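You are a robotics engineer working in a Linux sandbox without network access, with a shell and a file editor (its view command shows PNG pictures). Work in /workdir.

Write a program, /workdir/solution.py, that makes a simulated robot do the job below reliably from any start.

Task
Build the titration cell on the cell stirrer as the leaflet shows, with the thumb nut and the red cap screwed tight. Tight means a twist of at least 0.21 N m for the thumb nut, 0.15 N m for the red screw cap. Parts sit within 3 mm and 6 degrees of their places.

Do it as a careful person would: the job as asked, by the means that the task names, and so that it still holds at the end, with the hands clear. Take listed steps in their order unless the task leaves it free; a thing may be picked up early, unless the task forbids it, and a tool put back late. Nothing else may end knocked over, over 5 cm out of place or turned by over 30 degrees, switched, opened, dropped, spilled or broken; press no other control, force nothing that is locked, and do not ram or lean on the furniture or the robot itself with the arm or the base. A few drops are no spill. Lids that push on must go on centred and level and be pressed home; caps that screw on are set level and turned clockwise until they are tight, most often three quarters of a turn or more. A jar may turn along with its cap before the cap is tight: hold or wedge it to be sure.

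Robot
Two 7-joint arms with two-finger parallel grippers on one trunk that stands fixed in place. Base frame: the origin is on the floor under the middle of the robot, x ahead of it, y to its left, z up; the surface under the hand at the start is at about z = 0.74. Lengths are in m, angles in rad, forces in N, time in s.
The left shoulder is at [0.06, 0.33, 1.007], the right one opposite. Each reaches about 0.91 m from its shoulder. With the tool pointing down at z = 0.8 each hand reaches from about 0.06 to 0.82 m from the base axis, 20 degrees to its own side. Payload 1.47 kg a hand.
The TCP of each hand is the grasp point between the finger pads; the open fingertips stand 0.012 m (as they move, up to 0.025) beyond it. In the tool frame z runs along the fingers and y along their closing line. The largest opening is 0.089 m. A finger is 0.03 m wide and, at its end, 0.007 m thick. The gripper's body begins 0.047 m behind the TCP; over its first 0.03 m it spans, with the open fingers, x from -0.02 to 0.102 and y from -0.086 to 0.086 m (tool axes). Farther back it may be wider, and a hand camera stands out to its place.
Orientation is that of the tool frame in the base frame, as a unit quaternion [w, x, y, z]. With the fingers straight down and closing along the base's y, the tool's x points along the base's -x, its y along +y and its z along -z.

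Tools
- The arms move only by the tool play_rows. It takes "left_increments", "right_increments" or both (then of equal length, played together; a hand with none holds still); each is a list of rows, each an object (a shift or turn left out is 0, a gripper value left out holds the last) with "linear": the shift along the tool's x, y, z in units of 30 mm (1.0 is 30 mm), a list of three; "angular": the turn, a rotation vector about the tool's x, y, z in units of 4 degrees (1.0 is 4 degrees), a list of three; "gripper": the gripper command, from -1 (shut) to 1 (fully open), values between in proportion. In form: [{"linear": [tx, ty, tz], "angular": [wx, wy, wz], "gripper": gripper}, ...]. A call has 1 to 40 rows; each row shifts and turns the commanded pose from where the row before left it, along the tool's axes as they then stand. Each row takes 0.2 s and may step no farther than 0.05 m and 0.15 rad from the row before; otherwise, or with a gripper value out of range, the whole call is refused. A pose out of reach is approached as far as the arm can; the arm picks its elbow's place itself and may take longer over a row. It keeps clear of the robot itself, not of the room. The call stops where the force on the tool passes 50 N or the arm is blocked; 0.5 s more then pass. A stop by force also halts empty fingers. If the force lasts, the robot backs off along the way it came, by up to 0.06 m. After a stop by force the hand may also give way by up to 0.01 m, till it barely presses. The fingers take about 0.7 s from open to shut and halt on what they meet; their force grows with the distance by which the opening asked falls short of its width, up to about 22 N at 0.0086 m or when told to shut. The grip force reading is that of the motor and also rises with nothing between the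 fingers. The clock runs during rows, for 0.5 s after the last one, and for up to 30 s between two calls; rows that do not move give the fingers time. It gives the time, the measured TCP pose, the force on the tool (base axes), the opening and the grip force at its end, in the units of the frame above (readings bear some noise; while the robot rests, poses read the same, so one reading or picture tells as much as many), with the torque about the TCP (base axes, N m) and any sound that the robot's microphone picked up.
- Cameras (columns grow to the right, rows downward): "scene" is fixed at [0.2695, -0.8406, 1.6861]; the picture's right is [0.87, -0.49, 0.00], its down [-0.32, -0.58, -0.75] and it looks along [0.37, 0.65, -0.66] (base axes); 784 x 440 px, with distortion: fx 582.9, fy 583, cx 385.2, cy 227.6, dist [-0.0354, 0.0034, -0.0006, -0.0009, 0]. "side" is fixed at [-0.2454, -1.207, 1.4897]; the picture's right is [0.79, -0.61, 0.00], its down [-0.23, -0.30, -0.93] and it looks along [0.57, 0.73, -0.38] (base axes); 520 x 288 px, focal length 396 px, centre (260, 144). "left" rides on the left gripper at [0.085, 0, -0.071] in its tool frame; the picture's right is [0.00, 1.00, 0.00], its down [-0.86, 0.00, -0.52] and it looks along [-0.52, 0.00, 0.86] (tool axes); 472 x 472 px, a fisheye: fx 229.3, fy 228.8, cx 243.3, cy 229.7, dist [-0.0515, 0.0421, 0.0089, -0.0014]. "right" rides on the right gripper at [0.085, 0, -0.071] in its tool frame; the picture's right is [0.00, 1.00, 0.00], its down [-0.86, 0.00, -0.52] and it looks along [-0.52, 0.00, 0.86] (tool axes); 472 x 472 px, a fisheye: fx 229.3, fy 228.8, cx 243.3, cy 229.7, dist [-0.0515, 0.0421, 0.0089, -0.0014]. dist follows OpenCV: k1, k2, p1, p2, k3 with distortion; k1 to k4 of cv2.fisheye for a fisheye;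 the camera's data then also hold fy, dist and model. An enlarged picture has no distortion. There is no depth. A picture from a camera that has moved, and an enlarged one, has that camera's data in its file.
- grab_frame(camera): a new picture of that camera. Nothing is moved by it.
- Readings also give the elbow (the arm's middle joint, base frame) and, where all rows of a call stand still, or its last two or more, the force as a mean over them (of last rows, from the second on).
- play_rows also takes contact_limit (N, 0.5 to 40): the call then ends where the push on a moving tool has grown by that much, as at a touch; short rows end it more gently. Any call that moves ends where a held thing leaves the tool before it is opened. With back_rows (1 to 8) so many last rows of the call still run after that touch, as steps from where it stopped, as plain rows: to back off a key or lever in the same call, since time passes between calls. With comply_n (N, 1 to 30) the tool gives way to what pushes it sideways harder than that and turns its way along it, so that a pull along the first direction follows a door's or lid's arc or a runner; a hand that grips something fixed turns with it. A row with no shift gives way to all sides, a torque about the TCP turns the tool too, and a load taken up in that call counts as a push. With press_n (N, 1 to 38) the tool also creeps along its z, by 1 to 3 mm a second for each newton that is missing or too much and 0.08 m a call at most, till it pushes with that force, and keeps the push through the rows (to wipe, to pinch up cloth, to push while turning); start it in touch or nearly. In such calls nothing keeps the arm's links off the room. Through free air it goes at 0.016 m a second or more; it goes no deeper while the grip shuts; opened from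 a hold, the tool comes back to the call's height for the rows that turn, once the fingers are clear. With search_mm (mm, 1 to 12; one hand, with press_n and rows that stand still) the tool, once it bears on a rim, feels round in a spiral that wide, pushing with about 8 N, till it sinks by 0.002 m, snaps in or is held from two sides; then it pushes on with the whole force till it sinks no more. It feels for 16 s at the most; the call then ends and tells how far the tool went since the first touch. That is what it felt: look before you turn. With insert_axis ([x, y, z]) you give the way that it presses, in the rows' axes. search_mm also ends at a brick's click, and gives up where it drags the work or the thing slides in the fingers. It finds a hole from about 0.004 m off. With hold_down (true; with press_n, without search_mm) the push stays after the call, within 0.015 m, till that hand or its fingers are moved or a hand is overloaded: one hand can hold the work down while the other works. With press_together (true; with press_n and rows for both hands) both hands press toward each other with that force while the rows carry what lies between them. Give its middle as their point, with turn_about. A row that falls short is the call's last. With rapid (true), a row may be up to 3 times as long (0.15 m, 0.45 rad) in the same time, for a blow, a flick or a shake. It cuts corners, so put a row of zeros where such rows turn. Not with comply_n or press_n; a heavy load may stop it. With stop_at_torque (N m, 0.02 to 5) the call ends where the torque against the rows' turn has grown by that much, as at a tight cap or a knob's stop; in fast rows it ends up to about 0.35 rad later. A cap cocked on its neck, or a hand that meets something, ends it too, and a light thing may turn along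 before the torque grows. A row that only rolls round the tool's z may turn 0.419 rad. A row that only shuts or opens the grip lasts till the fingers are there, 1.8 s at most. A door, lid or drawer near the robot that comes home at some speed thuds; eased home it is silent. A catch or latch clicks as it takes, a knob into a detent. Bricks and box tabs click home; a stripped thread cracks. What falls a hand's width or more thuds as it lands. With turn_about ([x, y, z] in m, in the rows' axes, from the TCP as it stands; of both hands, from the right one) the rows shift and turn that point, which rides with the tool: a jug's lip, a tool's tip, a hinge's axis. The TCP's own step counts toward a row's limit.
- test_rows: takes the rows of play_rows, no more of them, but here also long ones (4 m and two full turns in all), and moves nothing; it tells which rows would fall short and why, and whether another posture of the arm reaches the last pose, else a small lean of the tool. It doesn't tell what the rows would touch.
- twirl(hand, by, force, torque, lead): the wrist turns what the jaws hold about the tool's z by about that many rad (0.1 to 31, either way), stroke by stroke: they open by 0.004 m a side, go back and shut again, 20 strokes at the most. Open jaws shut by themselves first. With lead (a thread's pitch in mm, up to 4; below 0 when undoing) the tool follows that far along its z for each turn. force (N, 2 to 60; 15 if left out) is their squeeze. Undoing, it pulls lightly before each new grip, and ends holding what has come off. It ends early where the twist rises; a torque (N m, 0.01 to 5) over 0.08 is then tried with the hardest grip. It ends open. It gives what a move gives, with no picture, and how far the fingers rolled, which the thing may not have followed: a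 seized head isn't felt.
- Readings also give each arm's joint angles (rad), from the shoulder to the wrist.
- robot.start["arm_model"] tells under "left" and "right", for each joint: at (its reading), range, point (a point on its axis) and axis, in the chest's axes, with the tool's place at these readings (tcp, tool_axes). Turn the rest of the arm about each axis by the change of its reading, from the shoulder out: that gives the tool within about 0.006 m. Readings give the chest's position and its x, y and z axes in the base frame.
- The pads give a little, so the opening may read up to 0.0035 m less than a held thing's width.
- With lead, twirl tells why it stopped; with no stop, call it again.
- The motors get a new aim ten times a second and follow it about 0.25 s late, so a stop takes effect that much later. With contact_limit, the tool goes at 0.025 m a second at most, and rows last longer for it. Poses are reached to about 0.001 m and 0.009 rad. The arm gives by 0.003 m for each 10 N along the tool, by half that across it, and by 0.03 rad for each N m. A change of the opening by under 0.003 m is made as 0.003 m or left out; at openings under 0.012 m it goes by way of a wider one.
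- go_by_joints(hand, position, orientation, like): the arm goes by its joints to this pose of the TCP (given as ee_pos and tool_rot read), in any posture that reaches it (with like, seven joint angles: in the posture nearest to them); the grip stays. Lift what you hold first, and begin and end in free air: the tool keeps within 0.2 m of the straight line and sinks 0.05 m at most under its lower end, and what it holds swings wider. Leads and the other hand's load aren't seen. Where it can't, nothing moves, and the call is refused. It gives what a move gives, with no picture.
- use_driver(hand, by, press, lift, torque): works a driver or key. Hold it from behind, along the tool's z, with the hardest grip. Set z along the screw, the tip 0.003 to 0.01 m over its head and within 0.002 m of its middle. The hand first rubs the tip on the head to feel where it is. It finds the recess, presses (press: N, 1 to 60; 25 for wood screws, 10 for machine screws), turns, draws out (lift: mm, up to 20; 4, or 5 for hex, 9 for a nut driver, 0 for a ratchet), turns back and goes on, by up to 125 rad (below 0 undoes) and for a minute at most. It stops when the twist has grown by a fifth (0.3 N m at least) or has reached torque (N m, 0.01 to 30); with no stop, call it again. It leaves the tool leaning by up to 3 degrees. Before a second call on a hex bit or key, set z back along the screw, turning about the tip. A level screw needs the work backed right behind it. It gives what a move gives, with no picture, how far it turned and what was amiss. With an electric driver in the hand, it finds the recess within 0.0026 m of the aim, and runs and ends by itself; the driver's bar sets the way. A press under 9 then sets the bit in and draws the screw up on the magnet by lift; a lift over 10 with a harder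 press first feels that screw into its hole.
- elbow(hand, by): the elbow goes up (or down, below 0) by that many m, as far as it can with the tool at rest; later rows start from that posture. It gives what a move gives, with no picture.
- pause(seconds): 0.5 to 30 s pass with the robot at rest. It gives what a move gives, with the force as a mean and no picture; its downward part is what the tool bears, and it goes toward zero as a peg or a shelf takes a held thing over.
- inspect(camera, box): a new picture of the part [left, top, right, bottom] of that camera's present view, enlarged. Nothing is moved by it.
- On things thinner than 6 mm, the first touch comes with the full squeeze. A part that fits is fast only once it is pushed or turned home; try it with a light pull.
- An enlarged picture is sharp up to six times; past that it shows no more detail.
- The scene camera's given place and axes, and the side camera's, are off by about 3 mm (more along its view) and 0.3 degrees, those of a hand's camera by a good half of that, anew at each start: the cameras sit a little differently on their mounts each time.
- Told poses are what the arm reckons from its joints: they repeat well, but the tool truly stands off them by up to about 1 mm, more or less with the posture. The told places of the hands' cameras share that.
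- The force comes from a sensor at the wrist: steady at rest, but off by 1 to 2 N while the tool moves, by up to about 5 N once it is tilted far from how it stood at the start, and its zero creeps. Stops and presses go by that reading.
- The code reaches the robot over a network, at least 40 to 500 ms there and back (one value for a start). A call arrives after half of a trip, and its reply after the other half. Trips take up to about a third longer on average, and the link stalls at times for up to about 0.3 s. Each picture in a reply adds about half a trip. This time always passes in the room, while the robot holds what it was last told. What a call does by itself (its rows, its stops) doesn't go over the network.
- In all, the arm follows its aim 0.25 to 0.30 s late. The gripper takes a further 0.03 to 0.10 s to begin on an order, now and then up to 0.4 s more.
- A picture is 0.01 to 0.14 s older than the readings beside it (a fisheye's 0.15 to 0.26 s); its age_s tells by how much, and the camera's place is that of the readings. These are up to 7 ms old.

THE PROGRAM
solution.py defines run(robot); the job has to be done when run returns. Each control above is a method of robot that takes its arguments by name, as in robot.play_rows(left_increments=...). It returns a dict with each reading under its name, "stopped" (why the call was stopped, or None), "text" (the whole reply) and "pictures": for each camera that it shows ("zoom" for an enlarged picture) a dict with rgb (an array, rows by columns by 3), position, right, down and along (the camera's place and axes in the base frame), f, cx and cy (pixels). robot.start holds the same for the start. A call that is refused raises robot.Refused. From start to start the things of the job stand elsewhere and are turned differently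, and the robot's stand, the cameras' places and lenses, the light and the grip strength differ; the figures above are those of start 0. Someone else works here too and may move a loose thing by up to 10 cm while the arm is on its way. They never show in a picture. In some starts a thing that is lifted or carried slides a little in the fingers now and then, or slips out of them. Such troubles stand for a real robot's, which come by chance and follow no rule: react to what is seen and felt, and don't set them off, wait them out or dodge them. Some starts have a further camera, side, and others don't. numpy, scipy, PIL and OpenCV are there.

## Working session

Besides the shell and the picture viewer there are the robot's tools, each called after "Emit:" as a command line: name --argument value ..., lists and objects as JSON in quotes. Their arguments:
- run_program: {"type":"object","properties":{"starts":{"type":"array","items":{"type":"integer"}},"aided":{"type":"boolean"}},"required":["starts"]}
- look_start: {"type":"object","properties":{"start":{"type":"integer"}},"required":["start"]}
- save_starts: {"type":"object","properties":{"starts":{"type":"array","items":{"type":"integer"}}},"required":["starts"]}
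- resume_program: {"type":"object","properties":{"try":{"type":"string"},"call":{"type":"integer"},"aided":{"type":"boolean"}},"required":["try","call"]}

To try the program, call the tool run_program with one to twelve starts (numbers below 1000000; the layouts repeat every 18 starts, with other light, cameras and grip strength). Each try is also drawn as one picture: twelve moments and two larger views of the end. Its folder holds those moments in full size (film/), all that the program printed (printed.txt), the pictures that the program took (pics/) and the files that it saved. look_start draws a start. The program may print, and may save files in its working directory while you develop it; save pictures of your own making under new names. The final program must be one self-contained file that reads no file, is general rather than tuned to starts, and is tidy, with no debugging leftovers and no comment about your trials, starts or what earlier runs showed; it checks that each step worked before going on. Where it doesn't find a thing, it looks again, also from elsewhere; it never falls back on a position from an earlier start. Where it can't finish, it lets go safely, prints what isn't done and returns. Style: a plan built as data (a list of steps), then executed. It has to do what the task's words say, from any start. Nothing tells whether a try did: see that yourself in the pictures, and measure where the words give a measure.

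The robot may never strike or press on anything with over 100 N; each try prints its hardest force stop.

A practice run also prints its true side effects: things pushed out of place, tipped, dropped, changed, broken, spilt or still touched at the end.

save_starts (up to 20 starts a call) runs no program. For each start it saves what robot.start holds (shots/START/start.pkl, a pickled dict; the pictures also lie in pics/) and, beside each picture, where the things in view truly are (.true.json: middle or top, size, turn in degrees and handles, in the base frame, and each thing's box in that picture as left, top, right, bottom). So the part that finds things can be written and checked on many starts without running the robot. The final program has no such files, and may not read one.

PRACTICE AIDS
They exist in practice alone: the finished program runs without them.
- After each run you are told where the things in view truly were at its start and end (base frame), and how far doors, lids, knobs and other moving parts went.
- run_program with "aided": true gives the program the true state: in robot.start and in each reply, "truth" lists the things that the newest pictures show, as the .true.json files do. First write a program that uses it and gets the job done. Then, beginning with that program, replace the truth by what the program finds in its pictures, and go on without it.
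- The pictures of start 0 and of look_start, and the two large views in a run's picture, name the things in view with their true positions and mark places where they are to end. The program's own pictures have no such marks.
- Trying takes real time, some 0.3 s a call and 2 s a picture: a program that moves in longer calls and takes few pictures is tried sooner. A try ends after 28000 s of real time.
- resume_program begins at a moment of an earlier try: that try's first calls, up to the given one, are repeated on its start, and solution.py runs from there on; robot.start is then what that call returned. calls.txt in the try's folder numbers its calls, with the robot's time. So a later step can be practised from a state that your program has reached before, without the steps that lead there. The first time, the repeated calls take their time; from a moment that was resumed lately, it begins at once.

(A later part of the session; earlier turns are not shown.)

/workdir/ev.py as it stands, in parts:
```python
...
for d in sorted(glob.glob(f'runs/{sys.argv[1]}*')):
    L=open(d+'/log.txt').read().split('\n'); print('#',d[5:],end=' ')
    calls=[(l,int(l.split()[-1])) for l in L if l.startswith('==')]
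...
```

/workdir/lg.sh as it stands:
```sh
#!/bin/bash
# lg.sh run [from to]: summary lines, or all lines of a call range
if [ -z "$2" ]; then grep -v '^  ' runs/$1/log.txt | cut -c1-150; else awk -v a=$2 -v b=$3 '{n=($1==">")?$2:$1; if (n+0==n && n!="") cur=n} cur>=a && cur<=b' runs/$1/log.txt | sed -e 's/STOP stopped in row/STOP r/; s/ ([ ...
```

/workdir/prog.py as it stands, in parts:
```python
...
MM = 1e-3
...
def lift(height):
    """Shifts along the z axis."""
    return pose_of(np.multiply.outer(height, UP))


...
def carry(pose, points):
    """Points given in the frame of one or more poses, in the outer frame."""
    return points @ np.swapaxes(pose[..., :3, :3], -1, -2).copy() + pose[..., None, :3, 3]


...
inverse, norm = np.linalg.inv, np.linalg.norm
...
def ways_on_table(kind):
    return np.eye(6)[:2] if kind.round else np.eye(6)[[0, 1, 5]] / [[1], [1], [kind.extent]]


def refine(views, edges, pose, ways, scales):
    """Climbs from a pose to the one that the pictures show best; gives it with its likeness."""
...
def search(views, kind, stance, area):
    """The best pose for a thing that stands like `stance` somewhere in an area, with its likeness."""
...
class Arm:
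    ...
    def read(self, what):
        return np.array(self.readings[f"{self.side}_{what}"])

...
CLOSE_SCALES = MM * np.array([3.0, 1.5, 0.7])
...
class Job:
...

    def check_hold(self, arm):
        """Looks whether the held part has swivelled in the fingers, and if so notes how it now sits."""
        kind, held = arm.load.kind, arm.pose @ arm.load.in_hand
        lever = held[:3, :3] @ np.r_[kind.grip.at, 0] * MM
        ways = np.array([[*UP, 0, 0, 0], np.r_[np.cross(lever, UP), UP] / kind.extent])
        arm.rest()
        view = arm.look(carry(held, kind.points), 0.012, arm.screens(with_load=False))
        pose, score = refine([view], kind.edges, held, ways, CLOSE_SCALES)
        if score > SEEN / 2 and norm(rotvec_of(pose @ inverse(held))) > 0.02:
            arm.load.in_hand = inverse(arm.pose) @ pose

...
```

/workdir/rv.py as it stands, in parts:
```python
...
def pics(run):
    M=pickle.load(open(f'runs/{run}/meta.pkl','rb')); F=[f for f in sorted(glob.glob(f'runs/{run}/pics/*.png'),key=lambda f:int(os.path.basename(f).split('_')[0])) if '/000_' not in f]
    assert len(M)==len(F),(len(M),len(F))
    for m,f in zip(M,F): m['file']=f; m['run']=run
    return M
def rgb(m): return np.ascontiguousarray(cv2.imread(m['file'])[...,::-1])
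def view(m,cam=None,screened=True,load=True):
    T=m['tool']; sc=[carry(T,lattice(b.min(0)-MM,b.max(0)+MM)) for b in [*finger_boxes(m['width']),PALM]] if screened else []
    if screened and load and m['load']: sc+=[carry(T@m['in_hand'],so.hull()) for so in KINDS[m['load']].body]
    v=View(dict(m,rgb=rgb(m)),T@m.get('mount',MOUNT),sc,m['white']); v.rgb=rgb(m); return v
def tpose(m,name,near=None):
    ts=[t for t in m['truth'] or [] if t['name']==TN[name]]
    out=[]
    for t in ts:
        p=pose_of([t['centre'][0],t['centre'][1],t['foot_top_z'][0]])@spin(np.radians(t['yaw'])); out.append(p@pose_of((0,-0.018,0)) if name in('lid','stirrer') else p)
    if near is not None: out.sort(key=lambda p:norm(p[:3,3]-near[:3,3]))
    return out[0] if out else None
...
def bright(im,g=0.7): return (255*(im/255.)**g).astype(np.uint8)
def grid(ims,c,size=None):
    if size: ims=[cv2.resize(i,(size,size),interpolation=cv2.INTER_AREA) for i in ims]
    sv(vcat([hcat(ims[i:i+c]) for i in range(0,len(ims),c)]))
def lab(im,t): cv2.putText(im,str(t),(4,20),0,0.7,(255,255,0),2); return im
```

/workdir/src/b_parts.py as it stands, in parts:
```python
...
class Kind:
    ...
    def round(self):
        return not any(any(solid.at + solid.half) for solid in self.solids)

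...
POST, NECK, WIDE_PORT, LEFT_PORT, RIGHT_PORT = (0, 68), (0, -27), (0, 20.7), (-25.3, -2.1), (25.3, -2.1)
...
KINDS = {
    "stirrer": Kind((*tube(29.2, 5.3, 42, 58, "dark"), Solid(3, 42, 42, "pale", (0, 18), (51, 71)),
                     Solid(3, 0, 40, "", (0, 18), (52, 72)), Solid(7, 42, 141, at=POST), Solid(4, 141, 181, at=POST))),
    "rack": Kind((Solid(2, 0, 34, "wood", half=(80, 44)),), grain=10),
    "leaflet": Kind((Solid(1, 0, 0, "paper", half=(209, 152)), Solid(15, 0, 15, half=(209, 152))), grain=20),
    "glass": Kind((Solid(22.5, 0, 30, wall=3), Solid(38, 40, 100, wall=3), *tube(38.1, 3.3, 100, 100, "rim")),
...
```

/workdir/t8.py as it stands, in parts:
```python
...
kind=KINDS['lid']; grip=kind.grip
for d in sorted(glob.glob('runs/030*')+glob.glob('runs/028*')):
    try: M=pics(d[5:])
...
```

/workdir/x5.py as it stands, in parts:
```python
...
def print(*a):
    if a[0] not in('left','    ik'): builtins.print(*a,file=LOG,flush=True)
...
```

```bash
cd /workdir; ./lg.sh 031_start52 300 326 200; ./lg.sh 031_start52 405 424 200; ./lg.sh 031_start51 98 113 200
```

```text
> 300 measure red cap score 0.77/0.84 moved [-1.6, 0.3] head -30 err [-0.4, -0.1, 0.0] tilt 0 
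  301 t548 l play1  p[550.1, 87.0, 884.4] d[0.5, 0.1, -0.5] F[0.1, 0.5, 0.0] T[-0.08, 0.01, 0.02] w37.2/0  
  302 t553 l play20 {'conta': 6.0} p[550.1, 86.8, 787.1] d[0.5, -0.1, -0.8] F[0.1, 0.5, 0.2] T[-0.07, 0.01, 0.02] w37.2/0  
  303 t555 l play7 {'conta': 6.0} p[550.1, 86.8, 768.9] d[0.5, -0.1, -1.0] F[-0.2, 0.6, 0.4] T[-0.1, -0.03, 0.01] w37.2/0  
  304 t556 l play1 {'grip': 0.0} p[549.8, 86.9, 768.6] d[0.2, -0.0, -1.3] F[-0.3, 0.3, 0.3] T[-0.04, -0.05, 0.02] w25.6/26  
  305 t558 l play3  p[550.3, 86.9, 789.3] d[0.7, -0.0, -0.6] F[-0.3, 0.1, -0.2] T[-0.01, -0.05, 0.02] w25.6/26  
> seating lean 0 head -48 p[482.2, -115.2, 941.6] cost 0.5
  306 t559 l go_b  p[551.4, 86.5, 939.2] d F[-0.4, 0.5, 0.5] T[-0.08, -0.07, 0.02] w25.6/26  
  307 t561 l go_b  p[462.5, -92.0, 1002.3] d F[0.0, 0.3, 0.6] T[-0.04, -0.01, 0.03] w25.6/25  
  308 t563 l paus  p[462.5, -92.0, 1002.2] d[0.4, 1.0, -0.4] F[-0.1, 0.2, 0.5] T[-0.03, -0.02, 0.03] w25.6/26  
> 309 measure lid score 0.55/0.73 moved [-1.0, 0.5] head -48 err [-0.3, -0.6, -0.0] tilt 0 yaw -0.2 | hold err [-0.7, 0.1, -0.4] tilt 0
  310 t564 l go_b  p[481.3, -114.4, 973.2] d F[-0.3, 0.9, -0.5] T[-0.14, -0.04, 0.03] w25.6/26  
  311 t567 l play5 {'conta': 5.0} p[480.7, -115.0, 951.4] d[-0.4, -0.3, -0.2] F[0.0, 0.3, 0.3] T[-0.04, -0.01, 0.03] w25.6/26  
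  312 t568 l play7 {'conta': 5.0} p[481.3, -114.8, 950.2] d[0.2, -0.1, 16.6] F[-0.3, 0.2, 0.5] T[-0.02, -0.05, 0.03] w25.6/26 STOP r 4 touch
  313 t586 l play8 {'press': 8, 'searc': 4} p[476.2, -117.4, 941.1] d[-5.1, -2.6, -9.1] F[6.6, -4.7, 6.3] T[-0.04, -0.09, 0.03] w25.6/25  the left tool went since the first touch: [-0.0048, -0.0038, -
  314 t587 l play3 {'conta': 5.0} p[476.2, -117.4, 941.1] d[0.0, 0.0, 7.5] F[-0.5, 0.3, 1.0] T[-0.03, -0.04, 0.02] w25.6/26 STOP r 3 touch
  315 t588 l play1  p[476.2, -117.3, 941.2] d[0.0, 0.1, -0.6] F[0.0, 0.1, -1.3] T[-0.11, -0.06, 0.01] w25.6/25  
> 315 lower short -0.5 True
  316 t590 l play1 {'grip': 32.0} p[476.3, -117.2, 941.7] d[0.1, 0.1, 0.5] F[-0.4, 0.2, 0.1] T[-0.02, -0.06, 0.03] w32.0/0  
  317 t592 l play6  p[476.1, -117.3, 981.9] d[-0.1, 0.0, 0.7] F[-0.2, 0.2, 0.1] T[-0.03, -0.03, 0.03] w32.0/0  
  318 t593 l paus  p[476.2, -117.3, 981.8] d[0.0, 0.0, 0.6] F[-0.2, 0.1, 0.4] T[-0.02, -0.03, 0.03] w32.0/0  
> 319 measure red cap score 0.83/0.91 moved [-5.0, -3.1] head -49 err [-1.0, 0.3, -0.0] tilt 0 
  320 t594 l go_b  p[476.2, -117.2, 1031.0] d F[0.6, 0.1, 0.3] T[-0.01, 0.1, 0.02] w32.0/0  
  321 t596 l paus  p[476.3, -117.2, 1031.5] d[0.1, 0.1, 0.3] F[-0.3, 0.6, 0.2] T[-0.08, -0.05, 0.02] w32.0/0  
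> 322 measure red cap score 0.86/0.91 moved [-4.7, -3.0] head -49 err [-0.8, 0.3, -0.0] tilt 0 
  323 t597 l go_b  p[475.9, -117.0, 1081.7] d F[-0.1, 0.1, 0.3] T[0.0, -0.01, 0.03] w32.0/0  
  324 t598 l paus  p[476.1, -116.9, 1081.3] d[-0.1, 0.4, 0.1] F[-0.4, 0.1, 0.3] T[-0.01, -0.06, 0.03] w32.0/0  
> 325 measure red cap score 0.84/0.89 moved [-4.6, -3.0] head -49 err [-0.6, 0.4, -0.0] tilt 0 
!! TROUBLE 325 the red cap is not seen in its place
> 325 RECOVERED
== fit the red cap call 325
> plan red cap left cost 1.0 lean 0 head -60 p[0.0, 0.0, 29.9] cpu 1.3
  326 t602 l go_b  p[437.0, -67.5, 1070.2] d F[-0.5, 0.4, 0.6] T[-0.02, -0.05, 0.03] w32.0/0  
  405 t744 r play5  p[476.8, -118.6, 970.4] d[0.4, -0.8, -0.1] F[0.3, 0.5, -0.3] T[-0.07, 0.06, -0.01] w32.0/0  
== fit the right sleeve call 405
> plan right sleeve right cost 2.0 lean 0 head 110 p[0.0, 0.0, 38.2] cpu 1.3
  406 t748 r go_b  p[548.8, -212.5, 1069.4] d F[0.2, 0.6, -0.3] T[-0.08, 0.04, -0.03] w32.0/0  
  407 t749 r paus  p[548.7, -212.3, 1069.1] d[0.8, 0.0, -0.4] F[0.1, 0.6, -0.2] T[-0.08, 0.02, -0.04] w32.0/0  
  409 t751 r play1 {'grip': 29.0} p[548.7, -212.3, 1069.1] d[0.8, 0.0, -0.4] F[0.1, 0.7, -0.3] T[-0.1, 0.03, -0.04] w28.8/0  
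  410 t754 r go_b  p[610.5, -197.5, 884.6] d F[0.3, 0.1, -0.2] T[-0.01, 0.06, -0.01] w29.2/0  
  411 t755 r paus  p[610.5, -197.4, 884.8] d[0.5, -0.0, -0.2] F[0.6, 0.4, -0.1] T[-0.05, 0.1, -0.01] w28.8/0  
> 412 measure right sleeve score 0.75/0.79 moved [0.3, -0.3] head 110 err [-0.7, -0.7, 0.0] tilt 0 
  413 t756 r play1  p[610.5, -197.5, 884.7] d[0.2, 0.2, -0.3] F[0.5, 0.2, 0.0] T[-0.02, 0.1, -0.01] w28.8/0  
  414 t760 r play14 {'conta': 6.0} p[610.3, -198.2, 817.4] d[0.0, -0.5, -0.8] F[0.4, 0.4, 0.0] T[-0.06, 0.08, 0.0] w28.8/0  
  415 t762 r play7 {'conta': 6.0} p[610.4, -197.9, 798.7] d[0.1, -0.2, -1.5] F[0.5, 0.2, -0.2] T[-0.02, 0.09, 0.0] w28.8/0  
  416 t763 r play1 {'grip': 0.0} p[610.6, -198.1, 798.8] d[0.3, -0.4, -1.4] F[0.4, 0.4, -0.1] T[-0.04, 0.06, 0.0] w18.8/26  
  417 t765 r play4  p[610.7, -198.0, 829.6] d[0.4, -0.3, -0.6] F[0.5, 0.2, -0.5] T[-0.03, 0.09, -0.01] w18.8/26  
! plan_seating Trouble: the right sleeve cannot be brought to its place
!! TROUBLE 417 the right sleeve cannot be brought to its place
  418 t766 r play2  p[610.7, -198.1, 839.4] d[0.0, -0.1, -0.2] F[0.5, 0.3, -0.5] T[-0.03, 0.1, -0.01] w18.8/26  
! plan_seating Trouble: the right sleeve cannot be brought to its place
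! recover Trouble: the right sleeve cannot be brought to its place
  419 t767 r play2  p[610.6, -198.2, 849.8] d[-0.1, -0.1, 0.4] F[0.6, 0.3, -0.3] T[-0.04, 0.11, -0.02] w18.8/26  
! plan_seating Trouble: the right sleeve cannot be brought to its place
! recover Trouble: the right sleeve cannot be brought to its place
  420 t768 r play2  p[610.3, -198.3, 859.3] d[-0.3, -0.1, -0.5] F[0.3, 0.4, -0.5] T[-0.06, 0.07, -0.01] w18.8/26  
! plan_seating Trouble: the right sleeve cannot be brought to its place
! recover Trouble: the right sleeve cannot be brought to its place
  421 t770 r play2  p[610.7, -197.7, 869.1] d[0.4, 0.6, -0.2] F[0.4, 0.2, -0.3] T[-0.02, 0.09, 0.0] w18.8/26  
! plan_seating Trouble: the right sleeve cannot be brought to its place
! recover Trouble: the right sleeve cannot be brought to its place
  422 t771 r play2  p[610.6, -197.7, 879.8] d[-0.1, 0.0, 0.7] F[0.4, 0.4, -0.3] T[-0.06, 0.07, -0.01] w18.8/26  
! plan_seating Trouble: the right sleeve cannot be brought to its place
! recover Trouble: the right sleeve cannot be brought to its place
  423 t772 r play2  p[610.5, -197.6, 889.4] d[-0.1, 0.1, -0.4] F[0.4, 0.5, -0.4] T[-0.07, 0.09, -0.02] w18.8/26  
! plan_seating Trouble: the right sleeve cannot be brought to its place
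! recover Trouble: the right sleeve cannot be brought to its place
  424 t773 r play2  p[610.6, -197.5, 899.3] d[0.1, 0.1, -0.1] F[0.4, 0.1, -0.3] T[-0.01, 0.09, -0.01] w18.8/25  
! plan_seating Trouble: the right sleeve cannot be brought to its place
! recover Trouble: the right sleeve cannot be brought to its place
  98 t151 l go_b  p[688.8, 173.6, 954.5] d F[-0.1, -0.2, 0.0] T[0.02, -0.01, 0.01] w20.0/28  
  99 t152 l paus  p[688.7, 173.3, 954.7] d[0.0, 0.0, 0.0] F[-0.1, -0.1, -0.1] T[0.01, -0.02, 0.01] w20.0/28  
> 100 measure glass score 0.86/0.88 moved [0.1, 0.8] head -20 err [0.3, 0.0, 0.0] tilt 0 | hold err [0.9, 0.3, 0.0] tilt 1
  101 t154 l go_b  p[717.6, 164.0, 925.2] d F[0.1, 0.3, -0.1] T[-0.05, 0.0, 0.0] w20.0/28  
  102 t156 l play10 {'conta': 4.0} p[717.6, 164.3, 880.1] d[0.5, 0.2, 0.4] F[-0.3, 0.1, 0.1] T[-0.02, -0.04, 0.0] w20.0/28  
  103 t158 l play7 {'conta': 4.0} p[717.3, 164.3, 861.2] d[0.2, 0.2, -0.5] F[-0.1, -0.1, -0.2] T[0.01, -0.03, 0.0] w20.0/27  
  104 t159 l play1 {'grip': 25.0} p[717.3, 164.0, 861.1] d[0.2, -0.1, -0.6] F[-0.2, 0.1, -0.1] T[-0.02, -0.04, 0.0] w24.8/0  
  105 t162 l play9  p[717.1, 164.1, 926.3] d[0.0, 0.0, -0.4] F[-0.2, -0.1, -0.5] T[0.01, -0.03, 0.01] w24.8/0  
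  106 t163 l go_b  p[688.7, 174.5, 926.4] d F[-0.1, 0.0, -0.2] T[0.0, -0.01, 0.01] w24.8/0  
  107 t164 l paus  p[689.0, 174.2, 926.5] d[0.2, 0.2, -0.2] F[-0.1, 0.0, -0.2] T[0.0, -0.02, 0.01] w24.8/0  
> 108 measure disc score 0.41/0.64 moved [1.5, 11.9] head -19 err [-1.2, -1.1, 4.0] tilt 90 
== centre the disc call 108
  109 t165 l go_b  p[688.8, 174.3, 956.2] d F[-0.1, 0.2, -0.5] T[-0.02, -0.01, 0.01] w24.8/0  
  110 t166 l paus  p[688.9, 174.3, 956.6] d[0.1, 0.3, -0.1] F[-0.1, 0.1, -0.2] T[-0.02, -0.01, 0.01] w24.8/0  
> 111 measure glass score 0.84/0.87 moved [-0.5, -0.2] head -19 err [-0.2, -0.1, -0.0] tilt 0 
  112 t167 l paus  p[688.9, 174.4, 956.7] d[0.1, 0.4, 0.0] F[-0.1, 0.1, -0.2] T[-0.02, -0.02, 0.01] w24.8/0  
> 113 measure disc score 0.40/0.63 moved [2.2, 12.0] head -19 err [-1.0, -1.1, 4.0] tilt 90 
! offset Trouble: the disc is not seen in the glass
!! TROUBLE 113 the disc is not seen in the glass
```

```bash
cd /workdir; cat > /tmp/v.py <<'E'
from rv import *
M=pics('031_start51'); ims=[lab(bright(rgb(m)),m['n']) for m in M if 104<=m['n']<=120]
M=pics('031_start52'); ims+=[lab(bright(rgb(m)),m['n']) for m in M if 316<=m['n']<=326]
grid(ims[:8],4,330)
E
PYTHONPATH=. python /tmp/v.py
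```

```text
Traceback (most recent call last):
  File "/tmp/v.py", line 1, in <module>
    from rv import *
  File "/workdir/rv.py", line 4, in <module>
    exec(open('prog.py').read())
    ~~~~^^^^^^^^^^^^^^^^^^^^^^^^
  File "<string>", line 9, in <module>
ModuleNotFoundError: No module named 'cv2'
```

View /workdir/v/a.png

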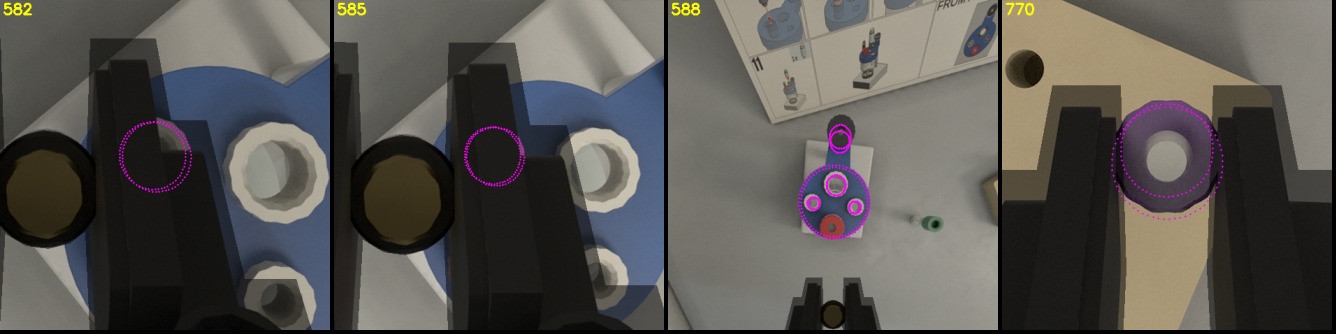

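```bash
cd /workdir; cp /tmp/v.py v1.py; python v1.py
```

```text
(no output)
```

View /workdir/v/a.png

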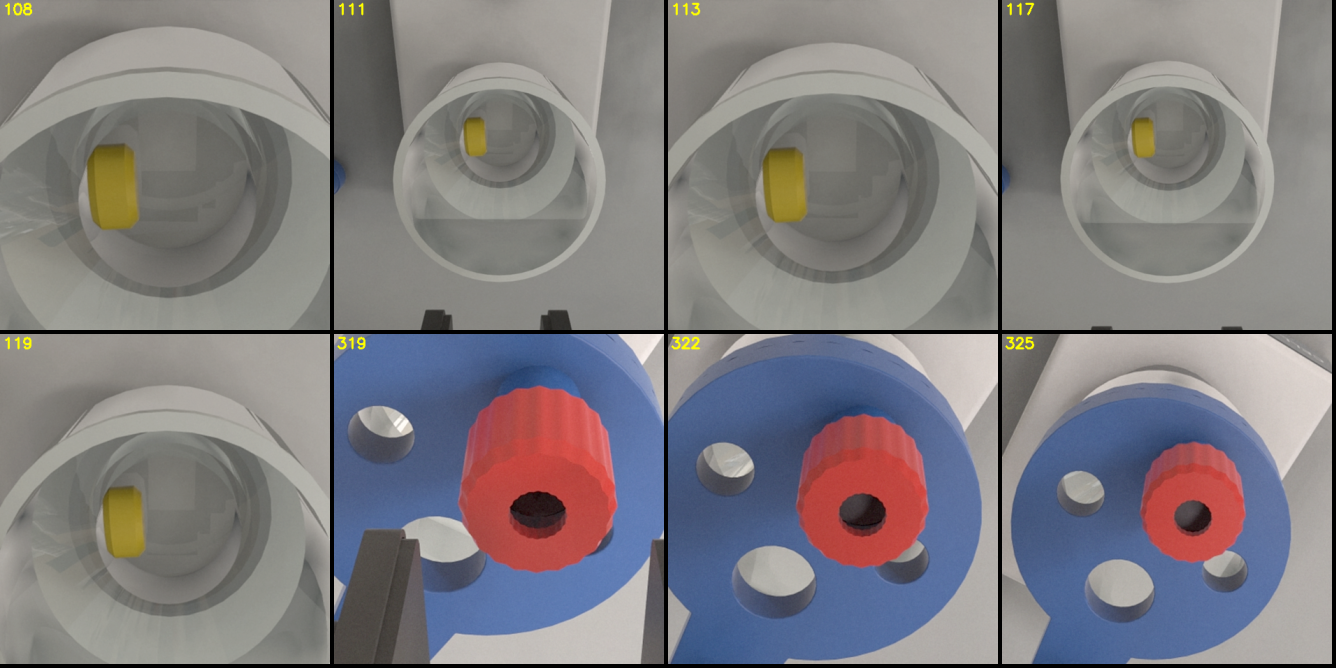

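```bash
cd /workdir; cat > t9.py <<'E'
from rv import *
import re
P=np.r_[POST,0][None]*MM; O=np.zeros((1,3))
for d in sorted(glob.glob('runs/031*')+glob.glob('runs/030*')):
    try: M=pics(d[5:])
    except Exception as e: print(d,e); continue
    L=open(d+'/log.txt').read()
    for i,m in enumerate(M):
        if 'check_hold' in m['why'] and m['load']=='lid' and 'fetch' in m['why']:
            tl=tpose(m,'lid'); ts=next((tpose(k,'stirrer') for k in M[i::-1] if tpose(k,'stirrer') is not None))
            goal=m['where']['stirrer']@lift(.135)@inverse(m['in_hand'])
            at=goal@inverse(m['tool'])@tl
            R=ts[:3,:3]
            e=lambda p:((carry(at,p)-carry(ts,p))[0]@R*1e3)[:2].round(1)
            es=((carry(m['where']['stirrer'],P)-carry(ts,P))[0]@R*1e3)[:2].round(1)
            r=re.search(r'> (\d+) lower short (\S+)',L[L.index(f"> {m['n']} hold"):])
            print(d[5:8],d[14:],'lug',e(P),'mid',e(O),'post err',es,'z',round(m['tool'][2,3]*1e3),'short',r[2])
E
python t9.py
```

```text
030 18 lug [0.7 0.6] mid [0.6 0.6] post err [-0.   0.9] z 1010 short -1.4
030 20 lug [ 0.1 -0.8] mid [-0.1 -0.8] post err [-0.2 -0. ] z 1040 short -0.6
030 23 lug [-0.2 -1. ] mid [ 0.3 -1. ] post err [ 0.  -0.4] z 1014 short -1.4
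030 26 lug [-0.3 -0.9] mid [-0.9 -0.9] post err [-0.2  0.6] z 1071 short -1.2
030 27 lug [0.9 0.4] mid [-0.1  0.4] post err [ 0.3 -0.2] z 1013 short -0.4
030 28 lug [-0.9  0.9] mid [-0.1  0.9] post err [-1.   2.3] z 1100 short -1.6
030 29 lug [ 1.1 -2.3] mid [ 1.1 -2.3] post err [ 1.1 -1.5] z 1039 short -1.2
030 30 lug [11.3 -2.9] mid [ 2.1 -2.3] post err [-0.9 -1.3] z 1074 short 2.6
030 32 lug [ 0.8 -0.8] mid [-0.1 -0.8] post err [-0.4  1.5] z 1100 short -3.2
030 32 lug [-0.7 -0.2] mid [-0.7 -0.2] post err [-1.1  1.3] z 1100 short -1.8
030 33 lug [ 0.5 -0.3] mid [ 0.4 -0.3] post err [ 0.8 -0. ] z 982 short -0.9
030 35 lug [-1.3 -0.8] mid [-0.8 -0.8] post err [0.4 0.2] z 1043 short -1.6
031 36 lug [-0.  -0.3] mid [ 0.3 -0.3] post err [0.5 0.3] z 1009 short 0.2
031 37 lug [ 1.3 -0.8] mid [ 1.4 -0.8] post err [ 1.8 -0.2] z 1071 short 0.1
031 39 lug [-0.8 -1.7] mid [ 0.7 -1.7] post err [-0.2 -0.7] z 1014 short -0.0
031 40 lug [-0.4 -0.2] mid [ 0.7 -0.2] post err [-0.2  0.4] z 1100 short 0.1
031 42 lug [-0.3 -2.1] mid [-0.3 -2.1] post err [ 0.5 -0.9] z 1074 short -0.1
031 43 lug [ 0.3 -0.6] mid [ 0.3 -0.6] post err [0.3 0.6] z 1039 short -0.1
031 44 lug [-0.2 -1.4] mid [-0.3 -1.4] post err [-0.7 -0.6] z 1070 short 0.3
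031 49 lug [-0.4 -1. ] mid [-0.3 -1. ] post err [-0.4  0.2] z 1040 short 40.1
031 49 lug [ 0.4 -1.7] mid [-0.2 -1.7] post err [ 0.2 -0.5] z 1011 short -0.0
031 50 lug [ 0.4 -2.1] mid [-0.3 -2.1] post err [ 1.1 -2. ] z 1100 short 36.0
031 50 lug [ 3.5 -2.5] mid [ 1.  -2.4] post err [ 1.5 -1.7] z 1100 short 33.6
031 50 lug [ 1.4 -1.6] mid [ 0.2 -1.6] post err [ 1.8 -2. ] z 1100 short 35.9
031 50 lug [ 0.9 -2.1] mid [ 0.5 -2.1] post err [ 1.7 -1.7] z 1100 short 36.5
031 51 lug [ 1.7 -0.1] mid [ 0.8 -0.1] post err [ 0.7 -0. ] z 980 short -1.2
031 52 lug [ 0.1 -0.9] mid [ 0.2 -0.9] post err [-1.  -0.2] z 1072 short -0.2
031 53 lug [-0.8 -1.7] mid [-0.6 -1.7] post err [ 0.2 -0.7] z 1044 short -0.4
```

```bash
cd /workdir
cat > t10.py <<'E'
from rv import *
P=np.r_[POST,0][None]*MM; O=np.zeros((1,3)); S={}
for d in sorted(glob.glob('runs/031*')+glob.glob('runs/030*')):
    M=pics(d[5:])
    fin=[]
    for m,nx in zip(M,M[1:]):
        tl,ts=tpose(m,'lid'),tpose(m,'stirrer')
        if tl is not None and ts is not None and 'sleeve' in m['step']: fin=((tl-ts)[:3,3]@ts[:3,:3]*1e3)[:2]
        if 'confirm' in m['why'] and 'measure' in m['why']:
            for name in ('stirrer','lid'):
                if name in m['where'] and name in nx['where'] and not np.allclose(m['where'][name],nx['where'][name]) or (name=='lid' and nx['load']=='lid' and not m['load']):
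                    t=tpose(m,name)
                    if t is None: continue
                    if name=='stirrer' and m['step'] not in('fit the glass','fit the lid'): continue
                    if name=='lid' and m['step'] not in('fit the lid','fit the thumb nut'): continue
                    p=nx['where'][name] if name in nx['where'] else nx['tool']@nx['in_hand']
                    if name not in nx['where']:
                        t=tpose(nx,name)
                        if t is None: continue
                    R=t[:3,:3]; S.setdefault((name,m['step']),[]).append(np.r_[((carry(p,P)-carry(t,P))[0]@R*1e3)[:2],((p-t)[:3,3]@R*1e3)[:2],m['tool'][2,3]*1e3])
    if len(fin): S.setdefault('final',[]).append(fin)
for k,v in S.items():
    v=np.array(v); print(k,len(v),'median',np.median(v,0).round(2),'mean',v.mean(0).round(2),'sd',v.std(0).round(2))
E
python t10.py
```

```text
Traceback (most recent call last):
  File "/workdir/t10.py", line 11, in <module>
    if name in m['where'] and name in nx['where'] and not np.allclose(m['where'][name],nx['where'][name]) or (name=='lid' and nx['load']=='lid' and not m['load']):
                                      ~~^^^^^^^^^
KeyError: 'where'
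```

```bash
cd /workdir; sed -i "s/M=pics(d\[5:\])$/M=[m for m in pics(d[5:]) if 'where' in m]/" t10.py; python t10.py
```

```text
('stirrer', 'fit the glass') 24 median [ 2.3000e-01  1.4000e-01 -3.0000e-02  1.4000e-01  9.3655e+02] mean [ 2.6000e-01 -5.0000e-02  1.3000e-01 -5.0000e-02  9.2655e+02] sd [ 0.92  0.81  0.74  0.81 16.34]
('lid', 'fit the lid') 31 median [-2.000e-02  6.600e-01  2.000e-01  6.700e-01  8.858e+02] mean [-3.7000e-01  6.6000e-01  6.0000e-02  6.8000e-01  8.8627e+02] sd [2.3  0.65 0.87 0.63 1.43]
('stirrer', 'fit the lid') 28 median [ 1.9000e-01 -1.7000e-01  2.6000e-01 -1.7000e-01  1.0568e+03] mean [ 2.30000e-01 -2.20000e-01  1.90000e-01 -2.20000e-01  1.05391e+03] sd [ 0.83  1.04  0.8   1.04 38.38]
('lid', 'fit the thumb nut') 22 median [2.5000e-01 4.4000e-01 4.0000e-02 4.4000e-01 9.7275e+02] mean [1.100e-01 3.200e-01 3.000e-02 3.200e-01 9.861e+02] sd [ 0.74  0.66  0.82  0.66 19.64]
final 22 median [0. 0.] mean [-0.13 -0.06] sd [0.62 0.45]
```

```bash
cd /workdir; cat > t11.py <<'E'
from rv import *
np.set_printoptions(suppress=True)
S={}
for d in sorted(glob.glob('runs/031*')+glob.glob('runs/030*')+glob.glob('runs/028*')):
    M=[m for m in pics(d[5:]) if 'where' in m]; F={}
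    for m in M:
        tl=tpose(m,'lid')
        if tl is None or m['on'].get('red cap')!='lid' or abs(tl[2,3]-.875)>.002: continue
        for n in ('glass','septum','red cap','thumb nut','left sleeve','right sleeve','wide sleeve'):
            if m['on'].get(n) in('lid','stirrer') and n in m['where']:
                t=tpose(m,n,m['where'][n])
                if t is not None and norm((t-m['where'][n])[:2,3])<.006: F[n]=((t-tl)[:3,3]@tl[:3,:3]*1e3)[:2]
    for n,v in F.items(): S.setdefault(n,[]).append(v)
for k,v in S.items():
    v=np.array(v); print(k,len(v),v.mean(0).round(2),v.std(0).round(2))
E
python t11.py; grep -h -B8 "searc': 4" runs/03[01]*/log.txt | grep "measure" | cut -c1-150
```

```text
glass 28 [0.28 0.19] [0.66 0.57]
septum 28 [  0.06 -26.51] [0.52 0.52]
red cap 28 [  0.07 -26.19] [0.47 0.43]
thumb nut 28 [ 0.02 68.06] [0.57 0.37]
right sleeve 27 [25.58 -2.16] [0.5  0.48]
left sleeve 27 [-25.66  -2.19] [0.51 0.59]
wide sleeve 26 [ 0.13 20.81] [0.5  0.65]
> 385 measure lid score 0.38/0.47 moved [0.2, 0.5] head 30 err [0.3, 0.0, 0.0] tilt 0 yaw 0.1 | hold err [0.5, 0.2, 0.0] tilt 1
> 366 measure lid score 0.47/0.63 moved [-0.5, 0.4] head 40 err [0.6, -0.7, -0.0] tilt 0 yaw 0.6 | hold err [0.2, -0.4, 0.3] tilt 0
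> 394 measure lid score 0.48/0.63 moved [0.1, 0.4] head 40 err [0.7, -0.3, -0.0] tilt 0 yaw 0.1 | hold err [0.6, -0.8, 0.3] tilt 0
> 326 measure lid score 0.48/0.60 moved [0.0, 0.8] head 27 err [0.5, 0.4, -0.0] tilt 0 yaw -0.4 | hold err [-0.2, -0.7, -0.9] tilt 1
> 291 measure lid score 0.53/0.65 moved [0.8, 0.7] head 26 err [0.6, 0.6, -0.0] tilt 0 yaw 0.2 | hold err [0.2, 0.1, -0.2] tilt 2
> 361 measure lid score 0.53/0.69 moved [2.0, 0.3] head 36 err [1.4, -0.2, -0.0] tilt 0 yaw -0.4 | hold err [0.5, -0.0, -0.1] tilt 0
> 724 measure rack score 0.66/0.80 moved [0.6, 0.5] head 40 err [1.1, 1.4, -0.0] tilt 0 yaw -0.4 | hold err [0.2, 0.4, 0.0] tilt 1
> 768 measure rack score 0.65/0.80 moved [-0.0, -0.2] head 41 err [0.5, 0.4, -0.0] tilt 0 yaw -0.3 | hold err [0.2, 0.8, 0.5] tilt 1
> 778 measure rack score 0.66/0.80 moved [-0.4, -0.1] head 41 err [0.1, 1.4, -0.0] tilt 0 yaw -0.4 | hold err [4.3, 1.6, -9.8] tilt 10
> 788 measure rack score 0.68/0.82 moved [0.6, -2.1] head 41 err [0.7, 1.3, -0.0] tilt 0 yaw 0.3 | hold err [7.0, 5.7, -13.2] tilt 17
> 325 measure lid score 0.51/0.68 moved [-0.4, 0.2] head 31 err [1.1, -0.8, -0.0] tilt 0 yaw 0.0 | hold err [0.3, -0.4, -0.2] tilt 0
> 451 measure lid score 0.47/0.59 moved [0.1, -0.4] head -18 err [1.2, -0.7, -0.0] tilt 0 yaw 0.5 | hold err [0.1, -0.9, 0.8] tilt 0
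> 303 measure lid score 0.55/0.67 moved [1.6, 0.7] head 29 err [0.1, 0.4, -0.0] tilt 0 yaw 0.5 | hold err [-0.0, 0.4, -0.6] tilt 0
> 345 measure lid score 0.60/0.74 moved [0.7, 1.2] head 24 err [1.2, 0.1, 0.0] tilt 0 yaw -0.6 | hold err [0.8, 0.6, 0.3] tilt 0
> 294 measure lid score 0.45/0.61 moved [0.3, 0.5] head 29 err [-0.0, 0.5, -0.0] tilt 0 yaw -0.0 | hold err [0.1, -0.4, -1.0] tilt 2
> 282 measure lid score 0.50/0.69 moved [1.4, -0.3] head 22 err [0.7, -1.1, -0.0] tilt 0 yaw 0.1 | hold err [0.5, -0.1, -0.0] tilt 1
> 309 measure lid score 0.55/0.73 moved [-1.0, 0.5] head -48 err [-0.3, -0.6, -0.0] tilt 0 yaw -0.2 | hold err [-0.7, 0.1, -0.4] tilt 0
> 340 measure lid score 0.55/0.72 moved [0.3, -1.5] head -48 err [-0.4, -0.1, -0.0] tilt 0 yaw 0.3 | hold err [-0.2, -0.1, -0.4] tilt 0
> 412 measure lid score 0.41/0.54 moved [0.3, 0.7] head 29 err [1.1, -0.8, -0.0] tilt 0 yaw -0.7 | hold err [0.2, -1.0, 0.2] tilt 0
```

```bash
cd /workdir; cat > t12.py <<'E'
from rv import *
np.set_printoptions(suppress=True)
S={}
for d in sorted(glob.glob('runs/031*')+glob.glob('runs/030*')):
    M=[m for m in pics(d[5:]) if 'where' in m]
    for m in M:
        if 'measure' not in m['why'] or 'confirm' not in m['why']: continue
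        for name,steps in (('lid',('fit the lid','fit the thumb nut','fit the septum','fit the right sleeve')),('stirrer',('fit the glass','fit the lid'))):
            if m['step'] not in steps or name not in m['where']: continue
            if name=='lid' and (m['step']!='fit the lid')!=bool(m['load']): continue
            if name=='stirrer' and not m['load']: continue
            t=tpose(m,name)
            if t is None or norm((t-m['where'][name])[:3,3])>.006: continue
            t[2,3]=m['where'][name][2,3]
            v=view(m); k=KINDS[name]
            full,sc=refine([v],k.edges,t,ways_on_table(k),CLOSE_SCALES[1:])
            if sc<0.3: continue
            S.setdefault((name,m['step'],'all'),[]).append(np.r_[((full-t)[:3,3]@t[:3,:3]*1e3)[:2],sc])
            for i,e in enumerate(k.edges):
                p0=full.copy(); p0[:3,3]=t[:3,3]
                p,sc=refine([v],[e],p0,np.eye(6)[:2],CLOSE_SCALES[1:])
                if sc>0.15: S.setdefault((name,m['step'],i),[]).append(np.r_[((p-t)[:3,3]@t[:3,:3]*1e3)[:2],sc])
for k,v in sorted(S.items(),key=str):
    v=np.array(v); print(k,len(v),np.median(v,0).round(2),v.std(0).round(2))
E
python t12.py
```

```text
('lid', 'fit the lid', 'all') 31 [ 0.02 -0.41  0.52] [0.74 0.56 0.08]
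('lid', 'fit the lid', 0) 31 [-0.12 -0.58  0.47] [0.73 0.56 0.07]
('lid', 'fit the lid', 1) 30 [ 0.2  -0.23  0.52] [0.74 0.69 0.04]
('lid', 'fit the lid', 2) 31 [ 0.11 -0.38  0.57] [0.88 0.59 0.07]
('lid', 'fit the lid', 3) 29 [-0.17 -0.38  0.57] [0.76 0.58 0.13]
('lid', 'fit the lid', 4) 30 [ 0.37 -0.31  0.51] [0.71 0.56 0.13]
('lid', 'fit the right sleeve', 'all') 21 [ 0.21 -0.01  0.46] [0.76 0.6  0.05]
('lid', 'fit the right sleeve', 0) 21 [ 0.03 -0.14  0.54] [0.6  0.58 0.06]
('lid', 'fit the right sleeve', 1) 9 [-0.58 -0.29  0.17] [2.21 4.67 0.03]
('lid', 'fit the right sleeve', 2) 21 [ 0.27 -0.    0.56] [0.74 0.62 0.08]
('lid', 'fit the right sleeve', 3) 21 [ 0.38 -0.06  0.58] [0.95 0.6  0.1 ]
('lid', 'fit the right sleeve', 4) 21 [ 0.38 -0.01  0.59] [0.85 0.7  0.09]
('lid', 'fit the septum', 'all') 22 [-0.39 -0.08  0.49] [0.56 0.63 0.07]
('lid', 'fit the septum', 0) 22 [-0.12 -0.26  0.54] [0.53 0.56 0.08]
('lid', 'fit the septum', 1) 7 [0.22 0.97 0.19] [1.86 3.33 0.02]
('lid', 'fit the septum', 2) 22 [-0.38 -0.06  0.61] [0.62 0.65 0.11]
('lid', 'fit the septum', 3) 22 [-0.5  -0.06  0.67] [0.61 0.69 0.1 ]
('lid', 'fit the septum', 4) 22 [-0.39 -0.12  0.56] [0.6  0.61 0.13]
('lid', 'fit the thumb nut', 'all') 22 [0.04 0.41 0.5 ] [0.81 0.66 0.09]
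('lid', 'fit the thumb nut', 0) 22 [-0.02 -0.11  0.52] [0.74 0.63 0.09]
('lid', 'fit the thumb nut', 1) 22 [0.01 0.02 0.45] [0.78 0.92 0.09]
('lid', 'fit the thumb nut', 2) 21 [-0.14  0.56  0.61] [0.91 0.63 0.12]
('lid', 'fit the thumb nut', 3) 21 [0.03 0.59 0.59] [0.88 0.71 0.1 ]
('lid', 'fit the thumb nut', 4) 22 [0.05 0.63 0.55] [0.92 0.9  0.13]
('stirrer', 'fit the glass', 'all') 24 [-0.04  0.13  0.63] [0.72 0.81 0.07]
('stirrer', 'fit the glass', 0) 24 [-0.42  0.13  0.56] [1.77 1.98 0.11]
('stirrer', 'fit the glass', 1) 24 [-0.37 -0.33  0.44] [1.23 1.25 0.12]
('stirrer', 'fit the glass', 2) 24 [-0.23 -0.09  0.87] [0.89 0.94 0.04]
('stirrer', 'fit the lid', 'all') 28 [ 0.24 -0.14  0.42] [0.8  1.04 0.02]
('stirrer', 'fit the lid', 0) 28 [ 0.34 -0.04  0.32] [0.81 0.99 0.03]
('stirrer', 'fit the lid', 1) 28 [-0.04  0.11  0.23] [1.82 1.66 0.03]
('stirrer', 'fit the lid', 2) 28 [ 0.22 -0.35  0.83] [0.83 1.15 0.05]
```

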